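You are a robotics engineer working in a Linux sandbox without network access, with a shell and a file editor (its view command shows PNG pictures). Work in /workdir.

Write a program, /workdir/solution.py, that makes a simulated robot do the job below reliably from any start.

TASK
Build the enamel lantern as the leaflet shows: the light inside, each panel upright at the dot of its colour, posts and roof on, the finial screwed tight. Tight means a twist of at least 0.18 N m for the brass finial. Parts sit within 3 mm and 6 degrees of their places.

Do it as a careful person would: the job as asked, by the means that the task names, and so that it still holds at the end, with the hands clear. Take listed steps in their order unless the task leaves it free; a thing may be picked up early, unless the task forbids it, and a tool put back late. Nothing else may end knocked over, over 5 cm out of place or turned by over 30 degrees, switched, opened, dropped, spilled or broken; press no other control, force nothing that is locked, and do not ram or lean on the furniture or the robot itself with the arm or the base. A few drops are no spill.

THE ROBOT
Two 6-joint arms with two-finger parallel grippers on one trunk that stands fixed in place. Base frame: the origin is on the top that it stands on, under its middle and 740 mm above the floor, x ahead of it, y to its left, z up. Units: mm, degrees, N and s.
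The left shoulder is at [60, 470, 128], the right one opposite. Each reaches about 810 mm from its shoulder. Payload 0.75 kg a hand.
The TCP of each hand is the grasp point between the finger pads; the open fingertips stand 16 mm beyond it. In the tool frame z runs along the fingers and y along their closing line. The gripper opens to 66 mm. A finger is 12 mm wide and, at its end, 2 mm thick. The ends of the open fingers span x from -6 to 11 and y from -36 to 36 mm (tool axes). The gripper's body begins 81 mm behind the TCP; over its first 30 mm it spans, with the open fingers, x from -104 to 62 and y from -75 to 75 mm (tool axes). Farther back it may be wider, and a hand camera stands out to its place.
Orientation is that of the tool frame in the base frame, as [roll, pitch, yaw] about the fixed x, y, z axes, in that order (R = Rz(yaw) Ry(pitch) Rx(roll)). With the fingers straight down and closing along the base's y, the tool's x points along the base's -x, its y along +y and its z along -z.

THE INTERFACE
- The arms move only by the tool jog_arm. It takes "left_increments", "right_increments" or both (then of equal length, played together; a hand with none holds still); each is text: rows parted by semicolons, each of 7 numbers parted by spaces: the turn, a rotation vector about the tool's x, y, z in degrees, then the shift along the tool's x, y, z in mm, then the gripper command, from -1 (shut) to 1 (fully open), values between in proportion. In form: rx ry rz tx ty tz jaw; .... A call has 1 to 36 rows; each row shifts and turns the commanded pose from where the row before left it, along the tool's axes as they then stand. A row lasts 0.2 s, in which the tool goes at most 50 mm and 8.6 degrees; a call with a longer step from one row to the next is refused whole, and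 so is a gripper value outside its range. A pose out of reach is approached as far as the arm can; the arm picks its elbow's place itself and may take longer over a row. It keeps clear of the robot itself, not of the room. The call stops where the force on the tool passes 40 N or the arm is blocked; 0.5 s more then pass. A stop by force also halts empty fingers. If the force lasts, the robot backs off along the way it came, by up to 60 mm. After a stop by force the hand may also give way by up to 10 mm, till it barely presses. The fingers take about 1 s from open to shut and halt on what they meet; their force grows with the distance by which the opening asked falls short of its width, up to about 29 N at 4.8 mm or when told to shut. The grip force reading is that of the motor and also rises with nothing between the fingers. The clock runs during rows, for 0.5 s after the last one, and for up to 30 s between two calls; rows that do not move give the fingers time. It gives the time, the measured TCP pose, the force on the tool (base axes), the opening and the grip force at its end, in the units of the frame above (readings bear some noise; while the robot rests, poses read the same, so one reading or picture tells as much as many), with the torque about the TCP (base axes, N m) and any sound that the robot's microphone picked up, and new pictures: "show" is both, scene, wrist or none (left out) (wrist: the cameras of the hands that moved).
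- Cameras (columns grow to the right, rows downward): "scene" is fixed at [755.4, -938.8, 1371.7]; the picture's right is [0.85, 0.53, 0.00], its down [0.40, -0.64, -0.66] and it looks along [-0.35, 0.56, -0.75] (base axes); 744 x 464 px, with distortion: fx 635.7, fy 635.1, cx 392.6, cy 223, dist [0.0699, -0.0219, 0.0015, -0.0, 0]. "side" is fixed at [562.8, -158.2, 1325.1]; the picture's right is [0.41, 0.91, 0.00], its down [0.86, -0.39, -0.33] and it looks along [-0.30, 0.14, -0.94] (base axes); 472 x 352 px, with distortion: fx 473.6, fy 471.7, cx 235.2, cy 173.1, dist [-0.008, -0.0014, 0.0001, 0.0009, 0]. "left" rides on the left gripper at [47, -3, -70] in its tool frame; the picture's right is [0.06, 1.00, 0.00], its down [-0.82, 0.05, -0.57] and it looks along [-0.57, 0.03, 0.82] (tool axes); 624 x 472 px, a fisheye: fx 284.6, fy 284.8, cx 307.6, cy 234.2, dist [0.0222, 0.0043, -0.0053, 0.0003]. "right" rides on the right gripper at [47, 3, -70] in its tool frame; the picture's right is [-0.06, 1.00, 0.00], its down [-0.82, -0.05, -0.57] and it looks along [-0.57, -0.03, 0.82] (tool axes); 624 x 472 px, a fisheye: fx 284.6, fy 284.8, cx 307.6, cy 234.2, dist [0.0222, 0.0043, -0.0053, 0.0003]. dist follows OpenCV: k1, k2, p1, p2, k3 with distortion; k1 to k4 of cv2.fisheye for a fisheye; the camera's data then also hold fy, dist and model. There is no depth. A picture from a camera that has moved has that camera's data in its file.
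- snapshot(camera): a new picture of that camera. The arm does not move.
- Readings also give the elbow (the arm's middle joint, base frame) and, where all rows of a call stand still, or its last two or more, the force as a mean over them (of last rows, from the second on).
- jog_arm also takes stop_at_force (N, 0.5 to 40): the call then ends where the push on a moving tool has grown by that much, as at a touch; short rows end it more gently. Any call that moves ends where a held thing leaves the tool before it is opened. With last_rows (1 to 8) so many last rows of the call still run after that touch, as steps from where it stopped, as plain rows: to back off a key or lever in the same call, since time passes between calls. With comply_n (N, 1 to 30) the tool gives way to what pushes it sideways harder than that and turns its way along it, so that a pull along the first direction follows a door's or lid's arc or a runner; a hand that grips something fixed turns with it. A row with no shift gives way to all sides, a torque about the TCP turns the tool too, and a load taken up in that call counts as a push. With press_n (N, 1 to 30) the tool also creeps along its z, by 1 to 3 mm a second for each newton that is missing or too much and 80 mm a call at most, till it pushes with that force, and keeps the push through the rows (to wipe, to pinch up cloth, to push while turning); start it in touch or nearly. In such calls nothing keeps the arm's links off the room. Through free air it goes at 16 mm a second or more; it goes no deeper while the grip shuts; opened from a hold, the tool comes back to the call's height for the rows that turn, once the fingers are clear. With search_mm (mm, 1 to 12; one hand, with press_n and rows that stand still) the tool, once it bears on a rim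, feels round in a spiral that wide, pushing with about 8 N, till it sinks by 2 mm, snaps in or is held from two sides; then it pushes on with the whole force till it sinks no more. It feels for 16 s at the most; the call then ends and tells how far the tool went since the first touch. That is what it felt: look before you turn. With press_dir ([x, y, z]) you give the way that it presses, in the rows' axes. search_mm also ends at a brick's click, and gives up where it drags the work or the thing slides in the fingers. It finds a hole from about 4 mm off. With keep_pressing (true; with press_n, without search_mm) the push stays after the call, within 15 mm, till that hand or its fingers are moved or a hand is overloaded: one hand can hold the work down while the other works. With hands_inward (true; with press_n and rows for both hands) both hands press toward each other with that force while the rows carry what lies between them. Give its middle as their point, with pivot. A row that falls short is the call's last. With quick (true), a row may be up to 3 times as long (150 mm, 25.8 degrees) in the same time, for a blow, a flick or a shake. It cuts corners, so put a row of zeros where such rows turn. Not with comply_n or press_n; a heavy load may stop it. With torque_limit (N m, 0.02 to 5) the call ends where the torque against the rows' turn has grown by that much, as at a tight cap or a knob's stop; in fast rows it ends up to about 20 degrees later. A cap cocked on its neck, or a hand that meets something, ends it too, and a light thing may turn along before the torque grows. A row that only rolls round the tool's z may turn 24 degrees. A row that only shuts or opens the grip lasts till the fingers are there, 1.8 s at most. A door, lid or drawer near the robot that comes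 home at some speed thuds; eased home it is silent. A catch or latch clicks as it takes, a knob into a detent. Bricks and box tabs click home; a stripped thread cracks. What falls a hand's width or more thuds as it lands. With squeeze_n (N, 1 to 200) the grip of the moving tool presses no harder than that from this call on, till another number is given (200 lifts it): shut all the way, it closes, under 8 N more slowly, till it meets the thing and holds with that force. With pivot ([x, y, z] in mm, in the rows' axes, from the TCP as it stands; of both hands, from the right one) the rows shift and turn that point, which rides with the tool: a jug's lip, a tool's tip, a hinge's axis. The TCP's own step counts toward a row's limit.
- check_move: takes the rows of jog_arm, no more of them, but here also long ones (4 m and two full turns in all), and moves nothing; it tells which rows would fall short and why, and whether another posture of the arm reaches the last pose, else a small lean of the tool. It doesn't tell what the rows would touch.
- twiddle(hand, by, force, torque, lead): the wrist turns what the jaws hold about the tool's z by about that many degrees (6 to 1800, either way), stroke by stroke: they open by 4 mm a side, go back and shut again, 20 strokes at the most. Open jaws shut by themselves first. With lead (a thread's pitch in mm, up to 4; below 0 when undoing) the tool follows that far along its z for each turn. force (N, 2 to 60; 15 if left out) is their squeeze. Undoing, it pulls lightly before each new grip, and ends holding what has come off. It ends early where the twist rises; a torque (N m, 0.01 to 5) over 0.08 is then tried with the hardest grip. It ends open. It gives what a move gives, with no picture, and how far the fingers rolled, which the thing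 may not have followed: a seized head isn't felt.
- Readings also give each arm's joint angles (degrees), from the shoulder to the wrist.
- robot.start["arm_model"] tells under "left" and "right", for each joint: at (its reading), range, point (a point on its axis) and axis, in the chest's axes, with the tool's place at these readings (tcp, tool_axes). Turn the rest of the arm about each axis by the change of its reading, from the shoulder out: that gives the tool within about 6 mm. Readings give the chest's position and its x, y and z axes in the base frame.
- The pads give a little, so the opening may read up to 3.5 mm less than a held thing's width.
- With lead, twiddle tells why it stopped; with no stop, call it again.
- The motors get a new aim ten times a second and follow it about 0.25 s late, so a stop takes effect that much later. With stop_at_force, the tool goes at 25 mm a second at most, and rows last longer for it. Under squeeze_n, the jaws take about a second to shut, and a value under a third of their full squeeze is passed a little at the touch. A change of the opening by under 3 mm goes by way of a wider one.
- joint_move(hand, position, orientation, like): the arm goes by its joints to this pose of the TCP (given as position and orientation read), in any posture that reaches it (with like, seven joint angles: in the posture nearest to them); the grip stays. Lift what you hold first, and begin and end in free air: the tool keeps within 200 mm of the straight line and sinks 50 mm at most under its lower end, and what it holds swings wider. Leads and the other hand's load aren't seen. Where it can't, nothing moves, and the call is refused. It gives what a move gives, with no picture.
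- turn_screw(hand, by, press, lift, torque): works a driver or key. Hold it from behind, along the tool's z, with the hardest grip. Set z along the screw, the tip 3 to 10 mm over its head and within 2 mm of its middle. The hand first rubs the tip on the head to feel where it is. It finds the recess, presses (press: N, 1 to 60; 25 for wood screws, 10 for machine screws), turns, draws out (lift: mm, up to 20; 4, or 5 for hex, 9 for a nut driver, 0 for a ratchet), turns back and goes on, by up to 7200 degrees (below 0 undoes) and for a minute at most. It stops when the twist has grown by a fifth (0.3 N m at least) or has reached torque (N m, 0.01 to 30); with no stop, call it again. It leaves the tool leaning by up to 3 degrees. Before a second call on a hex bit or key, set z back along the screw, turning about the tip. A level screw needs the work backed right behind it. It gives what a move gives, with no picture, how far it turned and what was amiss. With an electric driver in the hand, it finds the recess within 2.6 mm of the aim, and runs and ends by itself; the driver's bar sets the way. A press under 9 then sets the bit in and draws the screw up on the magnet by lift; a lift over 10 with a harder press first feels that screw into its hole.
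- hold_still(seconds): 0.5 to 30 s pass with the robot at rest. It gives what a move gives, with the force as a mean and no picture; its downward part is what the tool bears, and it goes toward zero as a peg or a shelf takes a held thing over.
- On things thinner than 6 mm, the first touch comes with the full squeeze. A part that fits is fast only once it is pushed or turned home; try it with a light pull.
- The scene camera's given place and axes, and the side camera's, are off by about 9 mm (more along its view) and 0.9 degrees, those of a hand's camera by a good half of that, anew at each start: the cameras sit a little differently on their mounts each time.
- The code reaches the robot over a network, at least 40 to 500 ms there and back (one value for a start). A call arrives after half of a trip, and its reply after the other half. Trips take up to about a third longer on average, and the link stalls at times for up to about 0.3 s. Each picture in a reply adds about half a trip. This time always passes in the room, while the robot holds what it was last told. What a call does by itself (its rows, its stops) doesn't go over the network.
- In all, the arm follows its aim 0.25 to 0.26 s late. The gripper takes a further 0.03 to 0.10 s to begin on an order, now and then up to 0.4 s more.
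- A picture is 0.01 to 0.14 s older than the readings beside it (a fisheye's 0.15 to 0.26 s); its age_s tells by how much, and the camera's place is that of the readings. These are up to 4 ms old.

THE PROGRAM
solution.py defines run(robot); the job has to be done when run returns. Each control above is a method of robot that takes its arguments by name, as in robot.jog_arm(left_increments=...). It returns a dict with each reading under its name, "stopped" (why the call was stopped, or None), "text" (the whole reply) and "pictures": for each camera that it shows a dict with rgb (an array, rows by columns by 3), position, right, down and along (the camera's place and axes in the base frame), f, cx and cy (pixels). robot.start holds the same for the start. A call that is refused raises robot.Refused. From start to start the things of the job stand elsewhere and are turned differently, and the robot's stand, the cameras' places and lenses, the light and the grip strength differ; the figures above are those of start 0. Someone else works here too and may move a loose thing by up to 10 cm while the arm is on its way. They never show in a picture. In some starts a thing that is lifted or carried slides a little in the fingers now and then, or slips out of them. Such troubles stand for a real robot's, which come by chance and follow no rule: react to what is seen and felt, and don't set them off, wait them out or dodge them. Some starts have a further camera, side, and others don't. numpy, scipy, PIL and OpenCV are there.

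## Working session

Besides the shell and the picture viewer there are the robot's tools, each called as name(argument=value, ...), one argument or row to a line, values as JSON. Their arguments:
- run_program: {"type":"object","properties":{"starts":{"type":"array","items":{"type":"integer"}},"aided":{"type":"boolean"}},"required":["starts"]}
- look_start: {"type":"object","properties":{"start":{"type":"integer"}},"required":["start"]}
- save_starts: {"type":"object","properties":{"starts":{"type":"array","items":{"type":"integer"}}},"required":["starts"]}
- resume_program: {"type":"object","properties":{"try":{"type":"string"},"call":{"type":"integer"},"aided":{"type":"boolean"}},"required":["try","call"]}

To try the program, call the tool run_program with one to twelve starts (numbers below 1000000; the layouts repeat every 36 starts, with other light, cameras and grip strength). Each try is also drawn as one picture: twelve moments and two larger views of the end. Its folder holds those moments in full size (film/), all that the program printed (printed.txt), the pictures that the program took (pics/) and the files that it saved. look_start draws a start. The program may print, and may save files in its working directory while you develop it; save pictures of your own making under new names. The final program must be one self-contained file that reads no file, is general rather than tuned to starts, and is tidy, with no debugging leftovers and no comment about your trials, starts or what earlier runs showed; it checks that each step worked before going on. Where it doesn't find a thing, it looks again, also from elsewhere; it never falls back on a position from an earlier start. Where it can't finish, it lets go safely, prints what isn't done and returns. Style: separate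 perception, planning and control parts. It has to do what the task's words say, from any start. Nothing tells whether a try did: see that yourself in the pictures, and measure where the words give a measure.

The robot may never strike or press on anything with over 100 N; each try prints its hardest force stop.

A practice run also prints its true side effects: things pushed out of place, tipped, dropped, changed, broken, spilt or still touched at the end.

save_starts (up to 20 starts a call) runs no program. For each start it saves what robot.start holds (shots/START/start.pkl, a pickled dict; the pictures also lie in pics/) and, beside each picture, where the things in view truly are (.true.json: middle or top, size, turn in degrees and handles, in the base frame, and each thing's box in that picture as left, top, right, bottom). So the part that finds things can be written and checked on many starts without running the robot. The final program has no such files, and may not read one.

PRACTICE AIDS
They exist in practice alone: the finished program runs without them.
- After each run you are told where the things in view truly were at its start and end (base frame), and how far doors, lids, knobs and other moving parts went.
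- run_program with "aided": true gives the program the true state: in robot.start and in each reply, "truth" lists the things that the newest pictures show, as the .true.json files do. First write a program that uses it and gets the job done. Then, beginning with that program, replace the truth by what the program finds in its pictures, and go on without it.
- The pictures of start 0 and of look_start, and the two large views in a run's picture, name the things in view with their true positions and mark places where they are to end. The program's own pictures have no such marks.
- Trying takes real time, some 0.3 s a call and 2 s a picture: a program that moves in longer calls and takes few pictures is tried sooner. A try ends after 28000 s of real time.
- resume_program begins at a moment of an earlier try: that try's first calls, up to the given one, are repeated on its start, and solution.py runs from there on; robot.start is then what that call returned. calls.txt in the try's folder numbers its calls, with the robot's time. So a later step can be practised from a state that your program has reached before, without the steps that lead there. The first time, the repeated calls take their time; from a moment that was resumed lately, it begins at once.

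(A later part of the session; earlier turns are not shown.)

```bash
cd /workdir; cat src/40_perception.py
```

```text
# ----------------------------------------------------------------------------------------------
# Perception
# ----------------------------------------------------------------------------------------------

def sample(image, pixels):
    """The image's values at pixels given as an array of rows by columns by 2."""
    return cv2.remap(image, pixels.astype(np.float32), None, cv2.INTER_LINEAR, borderMode=cv2.BORDER_REPLICATE)


def hue_within(hue, low, high, soft):
    return ramp(abs(wrapped(hue - (low + high) / 2)), (high - low) / 2 + soft, (high - low) / 2)


# How much a pixel looks like each material, from its hue, saturation and value.
COLOURS = {
    "brass": lambda h, s, v: hue_within(h, 30, 62, 8) * ramp(s, 0.3, 0.5) * ramp(v, 0.15, 0.3),
    "gleam": lambda h, s, v: ramp(v - cv2.GaussianBlur(v, (0, 0), 3), -0.02, 0.12),
    "grey": lambda h, s, v: np.maximum(ramp(s, 0.22, 0.12), ramp(v, 0.3, 0.2)),
    "red": lambda h, s, v: hue_within(h, -14, 12, 8) * ramp(s, 0.25, 0.45) * ramp(v, 0.1, 0.2),
    "blue": lambda h, s, v: hue_within(h, 215, 260, 12) * ramp(s, 0.25, 0.45) * ramp(v, 0.05, 0.12),
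    "teal": lambda h, s, v: hue_within(h, 158, 195, 10) * ramp(s, 0.35, 0.6) * ramp(v, 0.05, 0.12),
    "cream": lambda h, s, v: hue_within(h, 33, 65, 10) * ramp(s, 0.55, 0.42) * ramp(s, 0.03, 0.1) * ramp(v, 0.4, 0.55),
    "pale": lambda h, s, v: ramp(s, 0.5, 0.38) * ramp(v, 0.5, 0.68) * (1 - hue_within(h, 100, 180, 20) * ramp(s, 0.1, 0.2)),
    "yellow": lambda h, s, v: hue_within(h, 38, 62, 8) * ramp(s, 0.2, 0.4) * ramp(v, 0.12, 0.25),
    "enamel": lambda h, s, v: np.max([COLOURS[name](h, s, v) for name in ("brass", "blue", "teal")], 0),
}
ENAMELS = tuple(PANELS)
LEANS = sorted(np.arange(-8, 8.1, 0.25), key=abs)


class View:
    """A hand camera's picture and where it was taken."""

    def __init__(self, arm, joints, opening, picture):
        self.arm, self.joints, self.opening = arm, joints, opening
        self.rgb = np.asarray(picture["rgb"], np.float32)
        self.focal = np.array([picture["f"], picture["fy"]])
        self.centre = np.array([picture["cx"], picture["cy"]])
        self.distortion = np.r_[np.asarray(picture["dist"])[::-1], 1]
        self.colours = {}
        self.refresh()

    def refresh(self):
        """Takes over the arm's present calibration."""
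        self.tool = self.arm.pose(self.joints)
        self.camera = self.tool @ self.arm.mount
        self.eye = self.camera[:3, 3]
        blind = np.ones(self.rgb.shape[:2], np.uint8)
        cv2.circle(blind, tuple(map(int, self.centre)), int(1.14 * self.focal[0]), 0, -1)
        blind[[0, -1]] = blind[:, [0, -1]] = 1
        self.field = 1 - cv2.dilate(blind, np.ones((9, 9))).astype(np.float32)
        for outline in Fingers(self.opening).outlines():
            cv2.fillPoly(blind, [np.round(self.project(carry(self.tool, outline))).astype(np.int32)], 1)
        self.clear = 1 - cv2.dilate(blind, np.ones((9, 9))).astype(np.float32)

    def project(self, points):
        seen = (points - self.eye) @ self.camera[:3, :3]
        radius = np.hypot(seen[..., 0], seen[..., 1]) + 1e-9
        angle = np.minimum(np.arctan2(radius, seen[..., 2]), 1.7)
        scale = angle * np.polyval(self.distortion, angle * angle) / radius
        return seen[..., :2] * scale[..., None] * self.focal + self.centre

    def shows(self, points, blockers=()):
        """Which points are in the picture and hidden neither by a finger nor by these solids."""
        pixels = self.project(points)[None]
        between = abs((points - self.tool[:3, 3]) @ self.tool[:3, 1]) < self.opening / 2 + 2
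        shown = np.where(between, sample(self.field, pixels)[0], sample(self.clear, pixels)[0]) > 0.5
        for solid in blockers:
            shown &= ~solid.hides(self.eye, points)
        return shown

    def edges_of(self, shape, pose, blockers):
        edges = shape.edges(carry(inv(pose), self.eye))
        return edges.where(self.shows(carry(pose, edges.points), blockers)) if len(edges.points) else edges

    def colour(self, name):
        if name not in self.colours:
            smooth = cv2.GaussianBlur(self.rgb / 255, (0, 0), 0.7)
            hsv = cv2.split(cv2.cvtColor(smooth, cv2.COLOR_RGB2HSV))
            self.colours[name] = COLOURS[name](*hsv).astype(np.float32)
        return self.colours[name]

    def normals(self, edges, pose):
        """The edges' pixels, and the outward normals there."""
        pixels = self.project(carry(pose, edges.points))
        along = unit(self.project(carry(pose, edges.points + 0.05 * edges.along)) - pixels)
        outward = self.project(carry(pose, edges.points + 0.05 * edges.outward)) - pixels
        normals = along[:, ::-1] * [-1, 1]
        return pixels, normals * np.where((normals * outward).sum(1) < 0, -1, 1)[:, None]

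    def find_edges(self, edges, pixels, normals, reach):
        """Seeks an edge along each normal: how far off it lies in pixels, and its contrast."""
        step, span = 0.25, 3
        offsets = np.arange(-reach - 1, reach + 1.01, step)
        across = normals[:, None, ::-1] * [-1, 1]
        line = pixels[:, None] + offsets[:, None] * normals[:, None]
        profile = sum(cv2.remap(self.rgb, (line + k * across).astype(np.float32), None, cv2.INTER_CUBIC,
                                borderMode=cv2.BORDER_REPLICATE) for k in (-1, 0, 1)) / 3
        drop = edges.drop((profile[:, :-2 * span] - profile[:, 2 * span:]).swapaxes(0, 1)).T
        offsets = offsets[span:-span]
        middle = drop[:, 1:-1]
        peaks = np.where((middle >= drop[:, :-2]) & (middle > drop[:, 2:]), middle, 0)
        best = (peaks * np.exp(-0.5 * (offsets[1:-1] / (0.8 * reach)) ** 2)).argmax(1)
        rows = np.arange(len(best))
        before, at, after = (drop[rows, best + k] for k in range(3))
        fine = np.clip(0.5 * (before - after) / np.minimum(before - 2 * at + after, -1e-6), -1, 1)
        return offsets[best + 1] + step * fine, peaks[rows, best]


# share: the part of the edges in view that were found where the pose puts them; support: their
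# number, weighed by how sharp and how near they are; information: the inverse covariance of the
# pose's twist about the pivot.
Fit = namedtuple("Fit", "pose share support information")
WIDE = (7, 5, 4, 3, 2, 1.5, 1.5)  # how far from a shape its edges are sought, round by round, in pixels


def fit_edges(shape, guess, views, spread, reaches=WIDE, blockers=(), pivot=None, prior=None, masked=True):
    """Moves a shape from the guess till its edges lie on those in the views.

    The pose is expected to differ from the prior (else the guess) by a twist of about `spread`, in
    the frame `pivot` (else its own)."""
    prior = guess if prior is None else prior
    pivot = prior if pivot is None else pivot
    inner = inv(pivot) @ prior
    state = twist(inv(pivot) @ guess @ inv(inner))
    information = stiffness = np.diag(1 / np.square(spread))
    noise = 0.5 if len(views) == 1 else 1.0
    errors, sought = np.zeros(0), 0
    for step, reach in enumerate(reaches):
        pose = pivot @ motion(state) @ inner
        if step in (0, 3):
            shown = [view.edges_of(shape, pose, blockers) if masked else shape.edges(None) for view in views]
        matches, sought = [], sum(len(edges.points) for edges in shown)
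        for view, edges in zip(views, shown):
            if len(edges.points):
                pixels, normals = view.normals(edges, pose)
                offsets, contrast = view.find_edges(edges, pixels, normals, reach)
                good = contrast > 9
                matches.append((view, edges.points[good], (pixels + offsets[:, None] * normals)[good],
                                normals[good], ramp(contrast[good], 0, 35)))
        if not sum(len(match[1]) for match in matches):
            return Fit(pose, 0.0, 0, stiffness)

        moved = np.array([pivot @ motion(state + nudge) @ inner for nudge in 0.01 * np.eye(7, 6, -1)])
        misses = np.hstack([((view.project(carry_each(moved, points)) - pixels) * normals).sum(2)
                            for view, points, pixels, normals, _ in matches])
        errors, slopes = misses[0], (misses[1:] - misses[0]).T / 0.01
        trust = np.concatenate([match[4] for match in matches])
        change = np.zeros(6)
        for scale in (0.6, 0.4, 0.3, 0.25, 0.25):
            weights = trust / (1 + ((errors + slopes @ change) / (2 * noise * scale * reach)) ** 2) / noise ** 2
            information = slopes.T @ (weights[:, None] * slopes) + stiffness
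            change = -np.linalg.solve(information, slopes.T @ (weights * errors) + stiffness @ state)
        state, errors = state + change, errors + slopes @ change
    support = trust @ np.exp(-0.5 * (errors / noise) ** 2)
    return Fit(pivot @ motion(state) @ inner, (abs(errors) < 1.5 * noise).sum() / sought, support, information)


def search(marks, views, stances, low, high, step=2.5, known=(), count=4, apart=10):
    """The best places for a shape's marks between two corners (x, y), as a list of poses.

    Each stance is a pose at x = y = 0.  The outlines of the known solids are left out of the pictures."""
    margin = int(max(norm(carry(stance, points)[:, :2], axis=1).max()
                     for stance in stances for _, _, points in marks) / step) + 2
    xs, ys = (np.arange(a - margin * step, b + (margin + 1) * step, step) for a, b in zip(low, high))
    cells = np.stack(np.meshgrid(xs, ys, [0.0], indexing="ij"), -1)[:, :, 0]
    size = len(xs) - 2 * margin, len(ys) - 2 * margin
    masks = [uncovered(view, known) for view in views]
    names = sorted({name for name, _, _ in marks})
    layers = {}

    def layer(level):
        if level not in layers:
            pixels = [view.project(cells + level * step * Z) for view in views]
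            seen = [sample(mask, p) for mask, p in zip(masks, pixels)]
            total = np.maximum(sum(seen), min(2, len(views)))
            layers[level] = {name: sum(s * sample(view.colour(name), p)
                                       for view, p, s in zip(views, pixels, seen)) / total for name in names}
        return layers[level]

    scores = np.zeros((len(stances), *size), np.float32)
    for score, stance in zip(scores, stances):
        for name, weight, points in marks:
            places = np.round(carry(stance, points) / step).astype(int) + [margin, margin, 0]
            score += weight / len(places) * sum(layer(k)[name][i:i + size[0], j:j + size[1]] for i, j, k in places)
    cells, found = cells[margin:-margin, margin:-margin], []
    while len(found) < count and scores.max() > 0:
        index, i, j = np.unravel_index(scores.argmax(), scores.shape)
        found.append(shifted(stances[index], cells[i, j]))
        near = norm(cells - cells[i, j], axis=2) < apart
        for score, stance in zip(scores, stances):
            if angle_between(stance[:3, 2], stances[index][:3, 2]) < 20:
                score[near] = 0
    return found


def marks_score(marks, poses, views, masks):
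    """For each pose of a shape, how well the views show the colours that mark it."""
    scores = np.zeros(len(poses))
    for name, weight, points in marks:
        pixels = [view.project(carry_each(poses, points)) for view in views]
        seen = [sample(mask, p) for mask, p in zip(masks, pixels)]
        shown = sum(s * sample(view.colour(name), p) for view, p, s in zip(views, pixels, seen))
        scores += weight * (shown / np.maximum(sum(seen), min(2, len(views)))).mean(1)
    return scores


def picture_score(panel, poses, view):
    """For each pose, how well the view correlates with the picture on the panel's near face."""
    behind = ((view.eye - poses[:, :3, 3]) * poses[:, :3, 0]).sum(1) < 0
    faces = np.where(behind[:, None, None], poses @ spun(180), poses)
    opponents = np.array([[0.4, 1, 0.6], [0.4, -1, 0.6], [0.4, 0, -1.2]], np.float32)
    seen = sample(view.rgb, view.project(carry_each(faces, panel.FACE))).reshape(-1, *panel.picture.shape)
    seen, painted, scores = seen @ opponents, panel.picture[None] @ opponents, 0
    for axes in ((1, 2), 1):  # against the whole face's mean colour, and against each row's
        a, b = (values - values.mean(axes, keepdims=True) for values in (seen, painted))
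        scores += 0.5 * (a * b).sum((1, 2, 3)) / np.sqrt((a * a).sum((1, 2, 3)) * (b * b).sum() + 1e3)
    return scores


def outline_score(shape, poses, view, blockers):
    """For each of some poses near the first, how much sharper the view is across the edges than along them."""
    edges = view.edges_of(shape, poses[0], blockers)
    if not len(edges.points):
        return np.zeros(len(poses))
    normals, pixels = view.normals(edges, poses[0])[1], view.project(carry_each(poses, edges.points))
    across, along = (sample(view.rgb, pixels - step) - sample(view.rgb, pixels + step)
                     for step in (normals, normals[:, ::-1] * [-1, 1]))
    drop = edges.drop(across) - 0.7 * norm(along, axis=2)
    return (drop / (abs(drop) + 25)).mean(1)


def shake(score, centre, width, rounds):
    """Shakes a twist, less and less, toward where it scores best: (score, twist)."""
    chance, scatter = np.random.default_rng(0), np.diag(np.square(width))
    for _ in range(rounds):
        trials = np.vstack([centre, chance.multivariate_normal(centre, scatter, 160)])
        scores = score(trials)
        best = np.argsort(scores)[-16:]
        steps, centre = trials[best] - centre, trials[best].mean(0)
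        scatter = 0.25 * scatter + 0.9 * np.cov(steps.T) + 0.1 * steps.T @ steps / len(steps)
    return scores[best].mean(), centre


def polish(shape, pose, views, spread, known=()):
    """Moves a pose to where the shape's marks score best: (score, pose)."""
    masks = [uncovered(view, known) for view in views]
    pivot, inner = pose @ frame(position=shape.middle), frame(position=-shape.middle)
    score, best = shake(lambda trials: marks_score(shape.marks, pivot @ motions(trials) @ inner, views, masks)
                        - 0.004 * ((trials / spread) ** 2).sum(1), np.zeros(6), spread, 10)
    return score, pivot @ motion(best) @ inner


# colours and outline tell, from 0 to about 1, how much what is seen there looks like the part.
Sighting = namedtuple("Sighting", "pose colours outline")


def track(part, guess, view, spread, pivot=None, blockers=()):
    """Finds a part in one view, where it has moved from the guess by a twist of about `spread` in the
    frame `pivot` (else about its middle)."""
    spread = np.array(spread, float)
    pivot = guess @ frame(position=part.middle) if pivot is None else pivot
    inner, weight = inv(pivot) @ guess, 0.3 if part.picture is None else 1.0
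    marks = shown_marks(part, guess, view, blockers)

    def colours(poses):
        if part.picture is None:
            return marks_score(marks, poses, [view], [view.field])
        return picture_score(part, poses, view)

    def score(trials):
        poses = pivot @ motions(trials) @ inner
        return (weight * colours(poses) + 1.5 * outline_score(part, poses, view, blockers)
                - 0.05 * np.log1p(((5 * trials / (spread + 3)) ** 2).sum(1)) - 0.01 * ((trials / spread) ** 2).sum(1))

    trials = np.random.default_rng(0).normal(0, spread, (600, 6))
    scores, starts = colours(pivot @ motions(trials) @ inner), [np.zeros(6)]
    for _ in range(2):
        starts.append(trials[scores.argmax()])
        scores[norm((trials - starts[-1]) / (spread + 1), axis=1) < 0.8] = -1
    width = np.minimum(spread, 0.7 + spread / 5)
    rough = max((shake(score, start, width, 5) for start in starts), key=lambda found: found[0])[1]
    pose = pivot @ motion(shake(score, rough, width / 3, 3)[1]) @ inner
    pose = fit_edges(part, pose, [view], np.minimum(spread, 0.7), (2, 1.5, 1.5), blockers, pivot).pose
    return Sighting(pose, colours(pose[None])[0], 1.5 * outline_score(part, pose[None], view, blockers)[0])


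def uncovered(view, solids):
    """The part of a view that shows neither the fingers nor these solids."""
    mask = view.clear.copy()
    for solid in solids:
        hull = cv2.convexHull(np.round(view.project(solid.outline())).astype(np.int32))
        cv2.fillConvexPoly(mask, hull, 0)
        cv2.polylines(mask, [hull], True, 0, 3)
    return mask


def try_place(part, pose, views, known, slop):
    """Refines a place where a part may be: how well it then matches the views, and its pose."""
    score, rough = polish(part, pose, views, slop, known)
    if score < 0.4:
        return 0, pose
    fit = fit_edges(part, rough, views, slop, (9, 6, 4, 3, 2, 1.5), known, rough @ frame(position=part.middle))
    sound = fit.share > 0.35 and angle_between(fit.pose[:3, 2], rough[:3, 2]) < 35
    return score + fit.share if sound else 0, fit.pose


def find_parts(part, count, views, stances, low, high, known):
    """The poses of up to so many parts that the known solids do not account for."""
    found, before = [], -1
    while before < len(found) < count:
        before = len(found)
        for pose in search(part.marks, views, stances, low, high, 3.0, known, count + 5, 0.7 * part.width):
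            if len(found) < count and all(solid.distance(carry(pose, part.middle)) > 5 for solid in known):
                slop = part.slop if pose[2, 2] > 0.99 else loose_slop(part)
                match, pose = try_place(part, pose, views, known, slop)
                if match > 1:
                    found.append(pose)
                    known = known + [solid.moved(pose) for solid in part.solids]
    return found


def loose_slop(part):
    return np.maximum(part.slop, (8, 8, 0, 4, 4, 4))


def find_stance(part, near, span, views, known):
    """The pose of a part that may lie any way round, within a span of a point; None if the views show none."""
    poses = search(part.marks, views, part.rests(fallen=True), near[:2] - span, near[:2] + span, known=known, count=12)
    match, pose = max((try_place(part, pose, views, known, loose_slop(part)) for pose in poses),
                      key=lambda tried: tried[0], default=(0, None))
    if match < 1:
        return None
    middle = frame(position=part.middle)
    if part.picture is not None:
        both = np.array([pose, pose @ middle @ spun(180, X) @ inv(middle)])
        pose = both[sum(picture_score(part, both, view) for view in views).argmax()]
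    if pose[2, 2] > 0 and norm(pose[:2, 2]) * part.height < 5:
        return levelled(pose @ middle) @ inv(middle)
    return pose


def find_pushed(shape, pose, view, riders):
    """The pose of the base or the roof, which may have been pushed along the table with the parts
    that ride on it, each given with its pose on the shape; None if the view does not show it."""
    place = pose[:3, 3] * [1, 1, 0]
    stances = [shifted(pose @ spun(yaw), -place) for yaw in range(-28, 30, 4)]
    marks = shape.marks + [(name, weight / 4, carry(seat, points)) for part, seat in riders if part is POST
                           for name, weight, points in part.marks]
    for guess in [pose, *search(marks, [view], stances, place[:2] - 120, place[:2] + 120, 2.0, count=8)]:
        blockers = [solid.moved(guess @ seat) for part, seat in riders for solid in part.solids]
        fit = fit_edges(shape, guess, [view], [0.4, 0.4, 3, 4, 4, 2], (5, 4, 3, 3, 2, 1.5, 1.5), blockers)
        if fit.share > 0.66 and fit.support > 50:
            return fit.pose
    return None


def plain_spots(views, known):
    """Points on the table round which the views show one even surface."""
    spots = grid(range(60, 331, 30), range(-390, 391, 30), [0])
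    discs = spots[:, None] + rings((8, 16, 24), (TRAY_TOP / 2,), 16)
    unevenness = []
    for view in views:
        pixels = view.project(discs)
        seen = np.log(sample(cv2.GaussianBlur(view.rgb, (0, 0), 1.5), pixels) + 20)
        shown = sample(uncovered(view, known), pixels).min(1) > 0.5
        unevenness.append(np.where(shown, np.ptp(seen, axis=1).max(1), np.inf))
    return spots[np.sort(unevenness, axis=0)[1] < 0.22]


def colour_shares(points, facing, views, blockers):
    """How much these points on a flat face, with this normal, look like each of the enamel's colours."""
    total, weight = np.zeros(len(ENAMELS)), 1e-6
    for view in views:
        shown = view.shows(points, blockers) * ramp(abs(unit(view.eye - points) @ facing), 0.15, 0.6)
        total += [shown @ sample(view.colour(name), view.project(points)[None])[0] for name in ENAMELS]
        weight += shown.sum()
    return total / weight


def deal_colours(shares):
    """Names the colour of each row of shares so that no colour comes more than twice."""
    rows, columns = linear_sum_assignment(np.repeat(shares, 2, axis=1), maximize=True)
    return [ENAMELS[column // 2] for column in columns]


def squared(part, held):
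    """A part's pose in the tool frame as the shut fingers leave it: centred and flat on the pads."""
    pads = carry(inv(held), PAD)
    across = held[:3, 1] if isinstance(part, Panel) else unit(Y - held[1, 2] * held[:3, 2])
    across = across * np.sign(across[1])
    rotation = turn(unit(np.cross(across, Y)) * angle_between(across, Y)) @ held[:3, :3]
    position = PAD - rotation @ pads
    return frame(rotation, position * [1, 0, 1])


def shown_marks(part, pose, view, blockers):
    """Those of a part's marks that the view shows."""
    marks = [(name, weight, points[view.shows(carry(pose, points), blockers)]) for name, weight, points in part.marks]
    return [mark for mark in marks if len(mark[2])]


def presence(part, pose, view, blockers):
    """How much the view shows of a part's own colour at this pose, and how much of it is in view."""
    name, _, points = part.marks[0]
    points = carry(pose, points)
    shown = view.shows(points, blockers)
    return np.array([shown @ sample(view.colour(name), view.project(points)[None])[0], shown.sum()]) / len(points)


def lean_scores(panel, pose, view, blockers):
    """For each of LEANS, how well the view shows the panel leaning by that much in its slot."""
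    hinge = frame(position=panel.entry / 2 * Z)
    poses = np.array([pose @ hinge @ spun(lean, Y) @ inv(hinge) for lean in LEANS])
    shown = view.shows(carry(pose, panel.enamel), blockers).mean()
    return ramp(shown, 0.1, 0.5) * (0.5 * picture_score(panel, poses, view)
                                    + 1.5 * outline_score(panel, poses, view, blockers))


def sight_mount(view):
    """The camera's place on the hand, as the outline of the fingers in this view tells it."""
    fingers = Fingers(view.opening)
    edges = fingers.edges(None)
    shade = cv2.GaussianBlur(np.log(view.rgb.mean(2) + 15), (0, 0), 1.5)
    normals = view.normals(edges, view.tool)[1]
    offset = np.zeros(3)
    for step, steps in ((2.0, (7, 7, 13)), (0.6, (3, 3, 4))):
        lattice = np.array(list(itertools.product(*(range(-n, n + 1) for n in steps))))
        trials = offset + step * lattice @ view.arm.mount[:3, :3].T
        pixels = view.project(carry(view.tool, edges.points + trials[:, None]))
        rise = sample(shade, pixels + 2 * normals) - sample(shade, pixels - 2 * normals)
        offset = trials[np.clip(rise, -1, 1).mean(1).argmax()]
    pivot = shifted(view.camera, view.tool[:3, :3] @ offset)
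    found = fit_edges(fingers, view.tool @ frame(position=offset), [view], [0.3] * 3 + [3] * 3,
                      pivot=pivot, masked=False)
    return found._replace(pose=inv(found.pose) @ view.camera)


def calibrate_mount(arm, views):
    """Sets the camera's place on the hand from the views that show the fingers well; tells if any does."""
    fits = [sight_mount(view) for view in views]
    good = [twist(inv(arm.mount) @ fit.pose) for fit in fits if fit.share > 0.6]
    if good:
        arm.mount = arm.mount @ motion(np.median(good, 0))
        for view in views:
            view.refresh()
    return bool(good)


def calibrate_arms(arms, views, fits):
    """Sets the arms' errors so that all views show one base standing on the table.

    Returns that base's pose and how far each view is from it, in standard deviations."""
    mounts = [arm.mount for arm in arms]
    base = levelled(fits[0].pose)
    base[2, 3] = 0
    for floor in (0.7, 0.09, 0.09):
        seen = [inv(view.camera) @ nearest_turn(fit.pose, base, 60) for view, fit in zip(views, fits)]
        noise = np.diag(np.square([floor, floor, 0.06, 0.3, 0.3, 0.35]))
        whitening = [inv(np.linalg.cholesky(inv(fit.information) + noise)) for fit in fits]
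        base, errors = adjust_arms(arms, mounts, base, list(zip(views, seen, whitening)))
        for view in views:
            view.refresh()
        fits = [fit_edges(Base(), base, [view], [1, 1, 1, 3, 3, 3]) for view in views]
    return base, errors


def adjust_arms(arms, mounts, base, sightings):
    """The least-squares step of calibrate_arms."""
    spread = np.array([1.5, 0.7, 0.5, 2.5, 1.2, 4, 4, 4, 3, 0.15, 0.15, 0.15, 0.5, 0.5, 0.8])

    def apply(values):
        for arm, mount, own in zip(arms, mounts, values[3:].reshape(len(arms), -1) * spread):
            arm.offsets, arm.shift, arm.mount = own[:6], own[6:9], mount @ motion(own[9:])
        return base @ motion([0, 0, *values[:3], 0])

    def misses(values):
        moved = apply(values)
        return np.array([whitening @ twist(inv(view.arm.pose(view.joints) @ view.arm.mount @ pose) @ moved)
                         for view, pose, whitening in sightings])

    values = np.zeros(3 + len(arms) * len(spread))
    for loss in ("linear", "soft_l1", "cauchy"):
        values = least_squares(lambda v: np.r_[misses(v).ravel(), v[3:]], values, loss=loss, f_scale=2.5,
                               max_nfev=8).x
    errors = norm(misses(values), axis=1)
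    return apply(values), errors


def spot_base(view, around, span):
    """Seeks the bare base within a span of a point, with an arm not yet calibrated: a fit, or None."""
    base = Base(with_rod=False)
    stances = [shifted(spun(yaw), z * Z) for yaw in range(0, 60, 4) for z in (-15, 0, 15)]
    for pose in search(base.marks, [view], stances, around[:2] - span, around[:2] + span, 2.0, count=5):
        pose = polish(base, pose, [view], [4, 4, 2, 3, 3, 6])[1]
        fit = fit_edges(base, pose, [view], [4, 4, 4, 10, 10, 10], (4, 3, 3, 2, 2, 1.5, 1.5))
        if fit.share > 0.7 and fit.support > 110:
            return fit
    return None


def nearest_turn(pose, to, period):
    """The pose, turned about its z axis by whole periods to lie as near as can be to another."""
    apart = bearing((inv(pose) @ to)[:3, 0])
    return pose @ spun(apart - wrapped(apart, period))
```

```bash
cd /workdir; cat src/50_planning.py
```

```text
# ----------------------------------------------------------------------------------------------
# Planning
# ----------------------------------------------------------------------------------------------

ROW_SHIFT, ROW_TURN = 42.0, 11.0  # the most that the tool goes in one row
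TRANSIT_MARGIN = 16.0


def gaps(balls, solids):
    """Each ball's distance from the nearest solid, up to 50 mm."""
    least = np.full(len(balls), 50.0)
    low, high = balls[:, :3].min(0) - 90, balls[:, :3].max(0) + 90
    for solid in solids:
        middle = solid.pose[:3, 3]
        if norm(np.clip(middle, low, high) - middle) < norm(solid.half):
            least = np.minimum(least, solid.distance(balls[:, :3]) - balls[:, 3])
    return least


def carry_balls(pose, balls):
    return np.c_[carry(pose, balls[:, :3]), balls[:, 3]]


def link_balls(arm, joints):
    corner, elbow, wrist, _ = arm.links(joints + arm.offsets)
    across = 28 * unit(np.cross(Z, wrist - arm.shoulder))
    return np.vstack([*((*(at + side), 32) for at in (corner, elbow) for side in (across, -across)),
                      ball_row((*elbow, 42), (*wrist, 36), 7)])


def straight(arm, start, pose, count):
    """Readings at so many even steps of the tool's straight way to a pose; None if out of range."""
    first = arm.pose(start)
    swing = twist(inv(first) @ pose)[:3]
    path = [arm.joints(frame(first[:3, :3] @ turn(swing * part), first[:3, 3] * (1 - part) + pose[:3, 3] * part),
                       spare=-4) for part in np.linspace(0, 1, count + 1)[1:]]
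    return None if any(joints is None for joints in path) else [start, *path]


def rows_needed(arm, a, b):
    poses = [arm.drawn_pose(joints) for joints in np.linspace(a, b, 4)]
    steps = np.array([twist(inv(p) @ q) for p, q in zip(poses, poses[1:])])
    return 3 * max(norm(steps[:, :3], axis=1).max() / ROW_TURN, norm(steps[:, 3:], axis=1).max() / ROW_SHIFT)


class Router:
    """Finds ways for an arm among solids, with its fingers at an opening and a load in them."""

    def __init__(self, arm, solids, opening, load=np.zeros((0, 4))):
        self.arm, self.solids = arm, solids
        self.balls = np.vstack([finger_balls(opening), BODY_BALLS, load])

    def clearance(self, *postures):
        balls = [b for joints in postures for b in (carry_balls(self.arm.pose(joints), self.balls),
                                                    link_balls(self.arm, joints))]
        return gaps(np.vstack(balls), self.solids).min()

    def column(self, joints):
        """The readings on the way straight up from here, as far as that is free."""
        column, least = [joints], min(self.clearance(joints) - 2.5, TRANSIT_MARGIN)
        for height in range(12, 300, 12):
            above = self.arm.stretched_joints(shifted(self.arm.pose(joints), height * Z), spare=-4)
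            if above is None or abs(above - column[-1]).max() > 15 or self.clearance(above) < least:
                break
            column.append(above)
        return column

    def is_free(self, a, b, margin):
        count = int(3.5 * rows_needed(self.arm, a, b)) + 2
        postures = np.linspace(a, b, count)
        return all(self.clearance(*postures[k::4]) > margin for k in range(min(4, count)))

    def route(self, start, goal):
        """The legs of a short free way, each a list of readings; None if there is none."""
        for margin in (TRANSIT_MARGIN, TRANSIT_MARGIN / 2):
            if self.is_free(start, goal, margin):
                return [[start, goal]]
            legs = self.detour(self.column(start), self.column(goal), margin)
            if legs:
                return legs
        return None

    def any_route(self, start, goal):
        """The same, by way of the arm's rest if there is no shorter one."""
        legs = self.route(start, goal)
        if legs is None:
            there, back = self.route(start, self.arm.rest), self.route(self.arm.rest, goal)
            legs = there + back if there and back else None
        return legs

    def detour(self, up, down, margin):
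        """Up one column, across by way of at most two further points, and down the other."""
        def exits(column):
            free = [k for k, joints in enumerate(column) if self.clearance(joints) > margin + 1]
            return sorted({*free[:1], *free[1::3], *free[-1:]})

        rises, falls = exits(up), exits(down)
        if not rises or not falls:
            return None
        nodes = [up[k] for k in rises] + [down[k] for k in falls] + self.waypoints(up[0], down[0], margin)
        size, first = len(nodes), len(rises)
        places = np.array([self.arm.drawn_pose(joints)[:3, 3] for joints in nodes])
        cost = 3 + np.hypot(norm(places[:, None] - places, axis=2) / ROW_SHIFT,
                            norm(np.array(nodes)[:, None] - nodes, axis=2) / ROW_TURN / 2)
        enter, leave = np.full(size, np.inf), np.full(size, np.inf)
        enter[:first], leave[first:first + len(falls)] = 0.3 * np.array(rises), 0.3 * np.array(falls)
        tested = set()
        while len(tested) < 400:
            totals, steps = enter, []
            for _ in range(3):
                options = totals[:, None] + np.where(np.eye(size), 0, cost)
                steps.append(options.argmin(0))
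                totals = options.min(0)
            if np.isinf((totals + leave).min()):
                break
            way = [int((totals + leave).argmin())]
            for step in reversed(steps):
                way.insert(0, int(step[way[0]]))
            hops = [(a, b) for a, b in zip(way, way[1:]) if a != b]
            for a, b in set(hops) - tested:
                tested.add((a, b))
                if not self.is_free(nodes[a], nodes[b], margin):
                    cost[a, b] = np.inf
            if all(np.isfinite(cost[hop]) for hop in hops):
                legs = [up[:rises[way[0]] + 1], *([nodes[a], nodes[b]] for a, b in hops),
                        down[falls[way[-1] - first]::-1]]
                return [leg for leg in legs if len(leg) > 1]
        return None

    def waypoints(self, start, goal, margin):
        points = []
        for part, up, angle in itertools.product((0.3, 0.7), (0, 70, 150), (None, 0, 90, 180, 270)):
            offset = up * Z + (0 if angle is None else 100 * heading(angle))
            joints = self.arm.joints(shifted(self.arm.pose(start + part * (goal - start)), offset))
            if joints is not None and self.clearance(joints) > margin + 4:
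                points.append(joints)
        return points


def look_pose(arm, target, rotation, distance, above=12):
    """The tool's pose that shows the target so many degrees above the picture's middle."""
    ray = rotation @ arm.mount[:3, :3] @ turn(above * X) @ Z
    return frame(rotation, target - distance * ray - rotation @ arm.mount[:3, 3])


def look_options(router, target, distance, leans=(-15, 5, 25), rolls=(-20, 0, 20)):
    """Readings at which the camera sees the target from that far."""
    options = []
    for yaw, lean, roll in itertools.product(range(-180, 180, 30), leans, rolls):
        joints = router.arm.joints(look_pose(router.arm, target, tool_rotation(yaw, lean, roll), distance), 4)
        if joints is not None and abs(joints[5]) < 125 and router.clearance(joints) > TRANSIT_MARGIN + 4:
            options.append(joints)
    return options


def spread_out(options, features, count):
    """So many options whose features lie far apart, the first option among them."""
    features = np.array(features)
    chosen = [0]
    while len(chosen) < min(count, len(options)):
        chosen.append(int(norm(features[:, None] - features[chosen], axis=2).min(1).argmax()))
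    return [options[k] for k in chosen]


def viewpoints(router, start, target, distance, count, **angles):
    """Up to so many readings that show the target from different sides, one of them near the start."""
    options = sorted(look_options(router, target, distance, **angles), key=lambda joints: abs(joints - start).max())
    eyes = [(router.arm.pose(joints) @ router.arm.mount)[:3, 3] for joints in options]
    return spread_out(options, eyes, count) if options else []


def tour(start, postures):
    """The postures in the order that takes the least turning."""
    return min(itertools.permutations(postures),
               key=lambda order: abs(np.diff([start, *order], axis=0)).max(1).sum())


STRADDLE = 42.0  # the opening that takes in a panel however it leans
RUN_UP, HOVER = 30.0, 4.0  # how far above a part or its seat the hand takes aim, and checks its aim


@dataclass(eq=False)
class Thing:
    """One of the kit's parts and what is known of it."""
    part: Part
    pose: np.ndarray
    seat: np.ndarray = None  # its pose in the base's frame, once it is fitted
    home: np.ndarray = None  # where it was taken from the table
    lost: bool = False  # whether it has to be sought before its pose can be trusted

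    def __str__(self):
        return self.part.name

    @property
    def solids(self):
        return [solid.moved(self.pose) for solid in self.part.solids]

    @property
    def middle(self):
        return carry(self.pose, self.part.middle)


class World:
    """What is known of the table."""
    UNSEEN = Solid.box((-100, -420, -400), (400, 420, 195))  # where things may stand before they are found

    def __init__(self):
        self.base_pose, self.dots = None, None
        self.things, self.clutter = [], []
        self.spots = None  # where a thing can be set down; known once the table has been surveyed

    def set_base(self, pose):
        self.base_pose = pose
        for thing in self.fitted():
            thing.pose = pose @ thing.seat

    def set_seat(self, thing, pose):
        thing.pose, thing.seat = pose, inv(self.base_pose) @ pose

    def fitted(self, kind=Part):
        return [thing for thing in self.things if thing.seat is not None and isinstance(thing.part, kind)]

    def loose(self, part):
        return [thing for thing in self.things if thing.seat is None and thing.part is part]

    def is_open(self, part, seat):
        return not any(thing.part is part and norm(thing.seat[:2, 3] - seat[:2, 3]) < 20 for thing in self.fitted())

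    def thing_solids(self, without=None):
        return [solid for thing in self.things if thing is not without and not thing.lost for solid in thing.solids]

    def solids(self, without=None):
        return [solid.moved(self.base_pose) for solid in BASE.solids] + self.thing_solids(without)

    def obstacles(self, without=None):
        if self.spots is None:
            return [TABLE, *FIXTURES, self.UNSEEN]
        lost = [solid for thing in self.things if thing.lost for solid in thing.solids]
        return [TABLE, *FIXTURES, *self.clutter, *lost, *self.solids(without)]


def leaflet_steps(world, arms):
    """The parts and their seats in the leaflet's order.  Round the base the places farthest from the
    arm come first, so that the hand need not reach over what is built."""
    def far_first(side, seat):
        far = max(range(6), key=lambda k: norm((world.base_pose @ seat(k))[:3, 3] - arms[side].shoulder))
        return (far + np.array([0, 1, -1, 2, -2, 3])) % 6

    return [(LIGHT, frame(position=BASE.PLATE * Z)),
            *((PANELS[world.dots[k]], BASE.slot(k)) for k in far_first("right", BASE.slot)),
            *((POST, BASE.pin(k)) for k in far_first("left", BASE.pin)),
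            (ROOF, frame(position=ROOF.SEAT * Z)), (FINIAL, frame(position=FINIAL.THREAD_START * Z))]


def way_in(part, goal):
    """A part's poses on its way to a goal: where it takes aim, where it turns straight down, where
    its aim is checked, and where it is let go."""
    offsets = ((part.aside, 0, part.entry + part.run_up), (0, 0, part.entry + 3 * HOVER),
               (0, 0, part.entry + HOVER), (0, 0, max(part.release, 0)))
    return [goal @ frame(position=offset) for offset in offsets]


def way_down(pose, height=RUN_UP):
    return [shifted(pose, height * Z), pose]


def effort(router, poses, slack, room):
    """How awkward it is to lead the tool through these poses; infinite where that cannot be done with
    so many degrees of slack at the joints and so much room round the hand."""
    corners = []
    for pose in poses:
        corners.append(router.arm.joints(pose, spare=slack))
        if corners[-1] is None:
            return np.inf
    steps = [joints for a, b, p, q in zip(corners, corners[1:], poses, poses[1:])
             for joints in np.linspace(a, b, 2 + int(norm(p[:3, 3] - q[:3, 3]) / 20))]
    gap = router.clearance(*steps)
    spare = np.minimum(corners - JOINT_LOW, JOINT_HIGH - corners).min(0)
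    if gap <= room:
        return np.inf
    return 8 / (gap + 1) + ramp(spare, 18, 0).sum() + abs(corners[-1][5]) / 400


def ranked_holds(router, part, way, grip, slack, room=None):
    """The turns of a grip that lead a part along a way, as (effort, hold) with the easiest first."""
    room = max(0.3 * slack, -0.5) if room is None else room
    holds = [spun(angle) @ grip for angle in part.turns]
    rated = [(effort(router, [pose @ hold for pose in way], slack, room), hold) for hold in holds]
    return sorted((pair for pair in rated if np.isfinite(pair[0])), key=lambda pair: pair[0])


def carrier(arm, world, thing, held):
    """The router for an arm that carries the thing at this pose in the tool frame."""
    return Router(arm, world.obstacles(thing), thing.part.width, carry_balls(held, thing.part.balls))


def plan_delivery(arm, world, thing, held, start, way, spin):
    """The spin, this one if it will do, with which a carried thing gets to a way and along it."""
    placer, router = Router(arm, world.obstacles(thing), thing.part.width + 4), carrier(arm, world, thing, held)
    for slack in (2, -2):
        holds = [hold for _, hold in ranked_holds(placer, thing.part, way, spin @ inv(held), slack)]
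        holds.sort(key=lambda hold: not np.allclose(hold @ held, spin))
        for hold in holds[:4]:
            if router.any_route(start, arm.joints(way[0] @ hold, slack)):
                return hold @ held
    return None


# hold: the tool's pose in the part's frame; spin: the part's turn about its axis on the way.
Transfer = namedtuple("Transfer", "side thing hold spin way")


def plan_transfer(arms, world, things, way, choices, slack):
    """The easiest transfer of one of these like things along a way, by one of these grips, with the
    first arm that can do it; None if none can."""
    part = things[0].part
    for arm in arms:
        options, places = [], {}
        for thing, (rank, choice) in itertools.product(things, enumerate(choices)):
            picker, placer = (Router(arm, world.obstacles(thing), part.width + gap) for gap in (14, 4))
            picks = ranked_holds(picker, part, way_down(thing.pose), choice, slack)[:2]
            if picks and rank not in places:
                places[rank] = ranked_holds(placer, part, way, choice, slack)[:3]
            options += [(a + b + 0.25 * rank, thing, pick, place) for a, pick in picks for b, place in places[rank]]
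        for _, thing, pick, place in sorted(options, key=lambda option: option[0])[:12]:
            start, goal = arm.joints(way_down(thing.pose)[0] @ pick), arm.joints(way[0] @ place)
            if (carrier(arm, world, thing, inv(pick)).route(start, goal)
                    and Router(arm, world.obstacles(), part.width + 14).route(arm.rest, start)):
                return Transfer(arm.side, thing, pick, place @ inv(pick), way)
    return None


def free_spots(world, thing, stances):
    """Ways down to the spots where there is room for the thing in one of these stances, the nearest first."""
    obstacles = world.obstacles(thing)[1:]
    poses = [shifted(stance, spot) for spot in sorted(world.spots, key=lambda spot: norm(spot - thing.middle))
             for stance in stances]
    return (way_down(pose, RUN_UP + TRAY_TOP) for pose in poses
            if gaps(carry_balls(pose, thing.part.balls), obstacles).min() > 25)


def plan_staging(arms, world, thing, stances, onward, slack):
    """The transfer that sets a thing down in one of these stances, at a spot where it can easily be
    taken by one of the onward grips, each given as (arm, grip); None if there is none."""
    part = thing.part
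    routers = {arm: Router(arm, world.obstacles(thing), part.width + 14) for arm in arms}
    choices = [choice for choice in part.table_grips if any(
        ranked_holds(router, part, way_down(thing.pose), choice, slack) for router in routers.values())]
    for ease in (16, 8) if choices else ():
        downs = (down for down in free_spots(world, thing, stances) if any(
            len(ranked_holds(routers[arm], part, down, choice, ease, 1)) > len(part.turns) / 12 for arm, choice in onward))
        for down in itertools.islice(downs, 25):
            transfer = plan_transfer(arms, world, [thing], down, choices, slack)
            if transfer:
                return transfer
    return None


def plan_fetch(arms, world, things, way):
    """The next transfer that gets one of these like things toward a way: along it if that can be done,
    else to a spot where the thing is stood up, else to one where it lies the right way for that."""
    thing, part = things[0], things[0].part
    arms = sorted(arms, key=lambda arm: norm(arm.shoulder - thing.middle))
    for slack in (5, 2):
        fitting = [(arm, choice) for arm in arms for choice in part.grips
                   if ranked_holds(Router(arm, world.obstacles(thing), part.width + 4), part, way, choice, slack)]
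        transfer = (plan_transfer(arms, world, things, way, part.grips, slack)
                    or plan_staging(arms, world, thing, [np.eye(4)], fitting, slack))
        if transfer:
            return transfer
    transfer = plan_staging(arms, world, thing, part.lying, list(itertools.product(arms, part.raising_grips)), 2)
    if transfer is None:
        raise Trouble(f"the {thing} cannot be brought to its place from where it is")
    return transfer


def wrist_range(arm, pose):
    """The ends of the longest turn about its own axis that the hand can make at this place."""
    router, joints = Router(arm, FIXTURES, FULL_OPENING), arm.drawn_joints(pose)
    runs = itertools.groupby(range(-160, 161, 10),
                             lambda angle: router.clearance(np.r_[joints[:5], arm.sign * angle]) > 14)
    longest = max((list(run) for free, run in runs if free), key=len)
    return longest[0], longest[-1]


def plan_straddle(arm, world, panel):
    """The effort and the hold with which open fingers come down on both faces of a standing panel."""
    router = Router(arm, world.obstacles(panel), STRADDLE)
    options = [(cost + 0.02 * abs(lean) + 0.1 * abs(roll), hold)
               for lean, roll in itertools.product(range(-30, 31, 10), (0, 8, -8))
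               for cost, hold in ranked_holds(router, panel.part, way_down(panel.pose), grip(105, lean, roll, 90), 3)]
    return min(options, key=lambda option: option[0], default=(np.inf, None))
```

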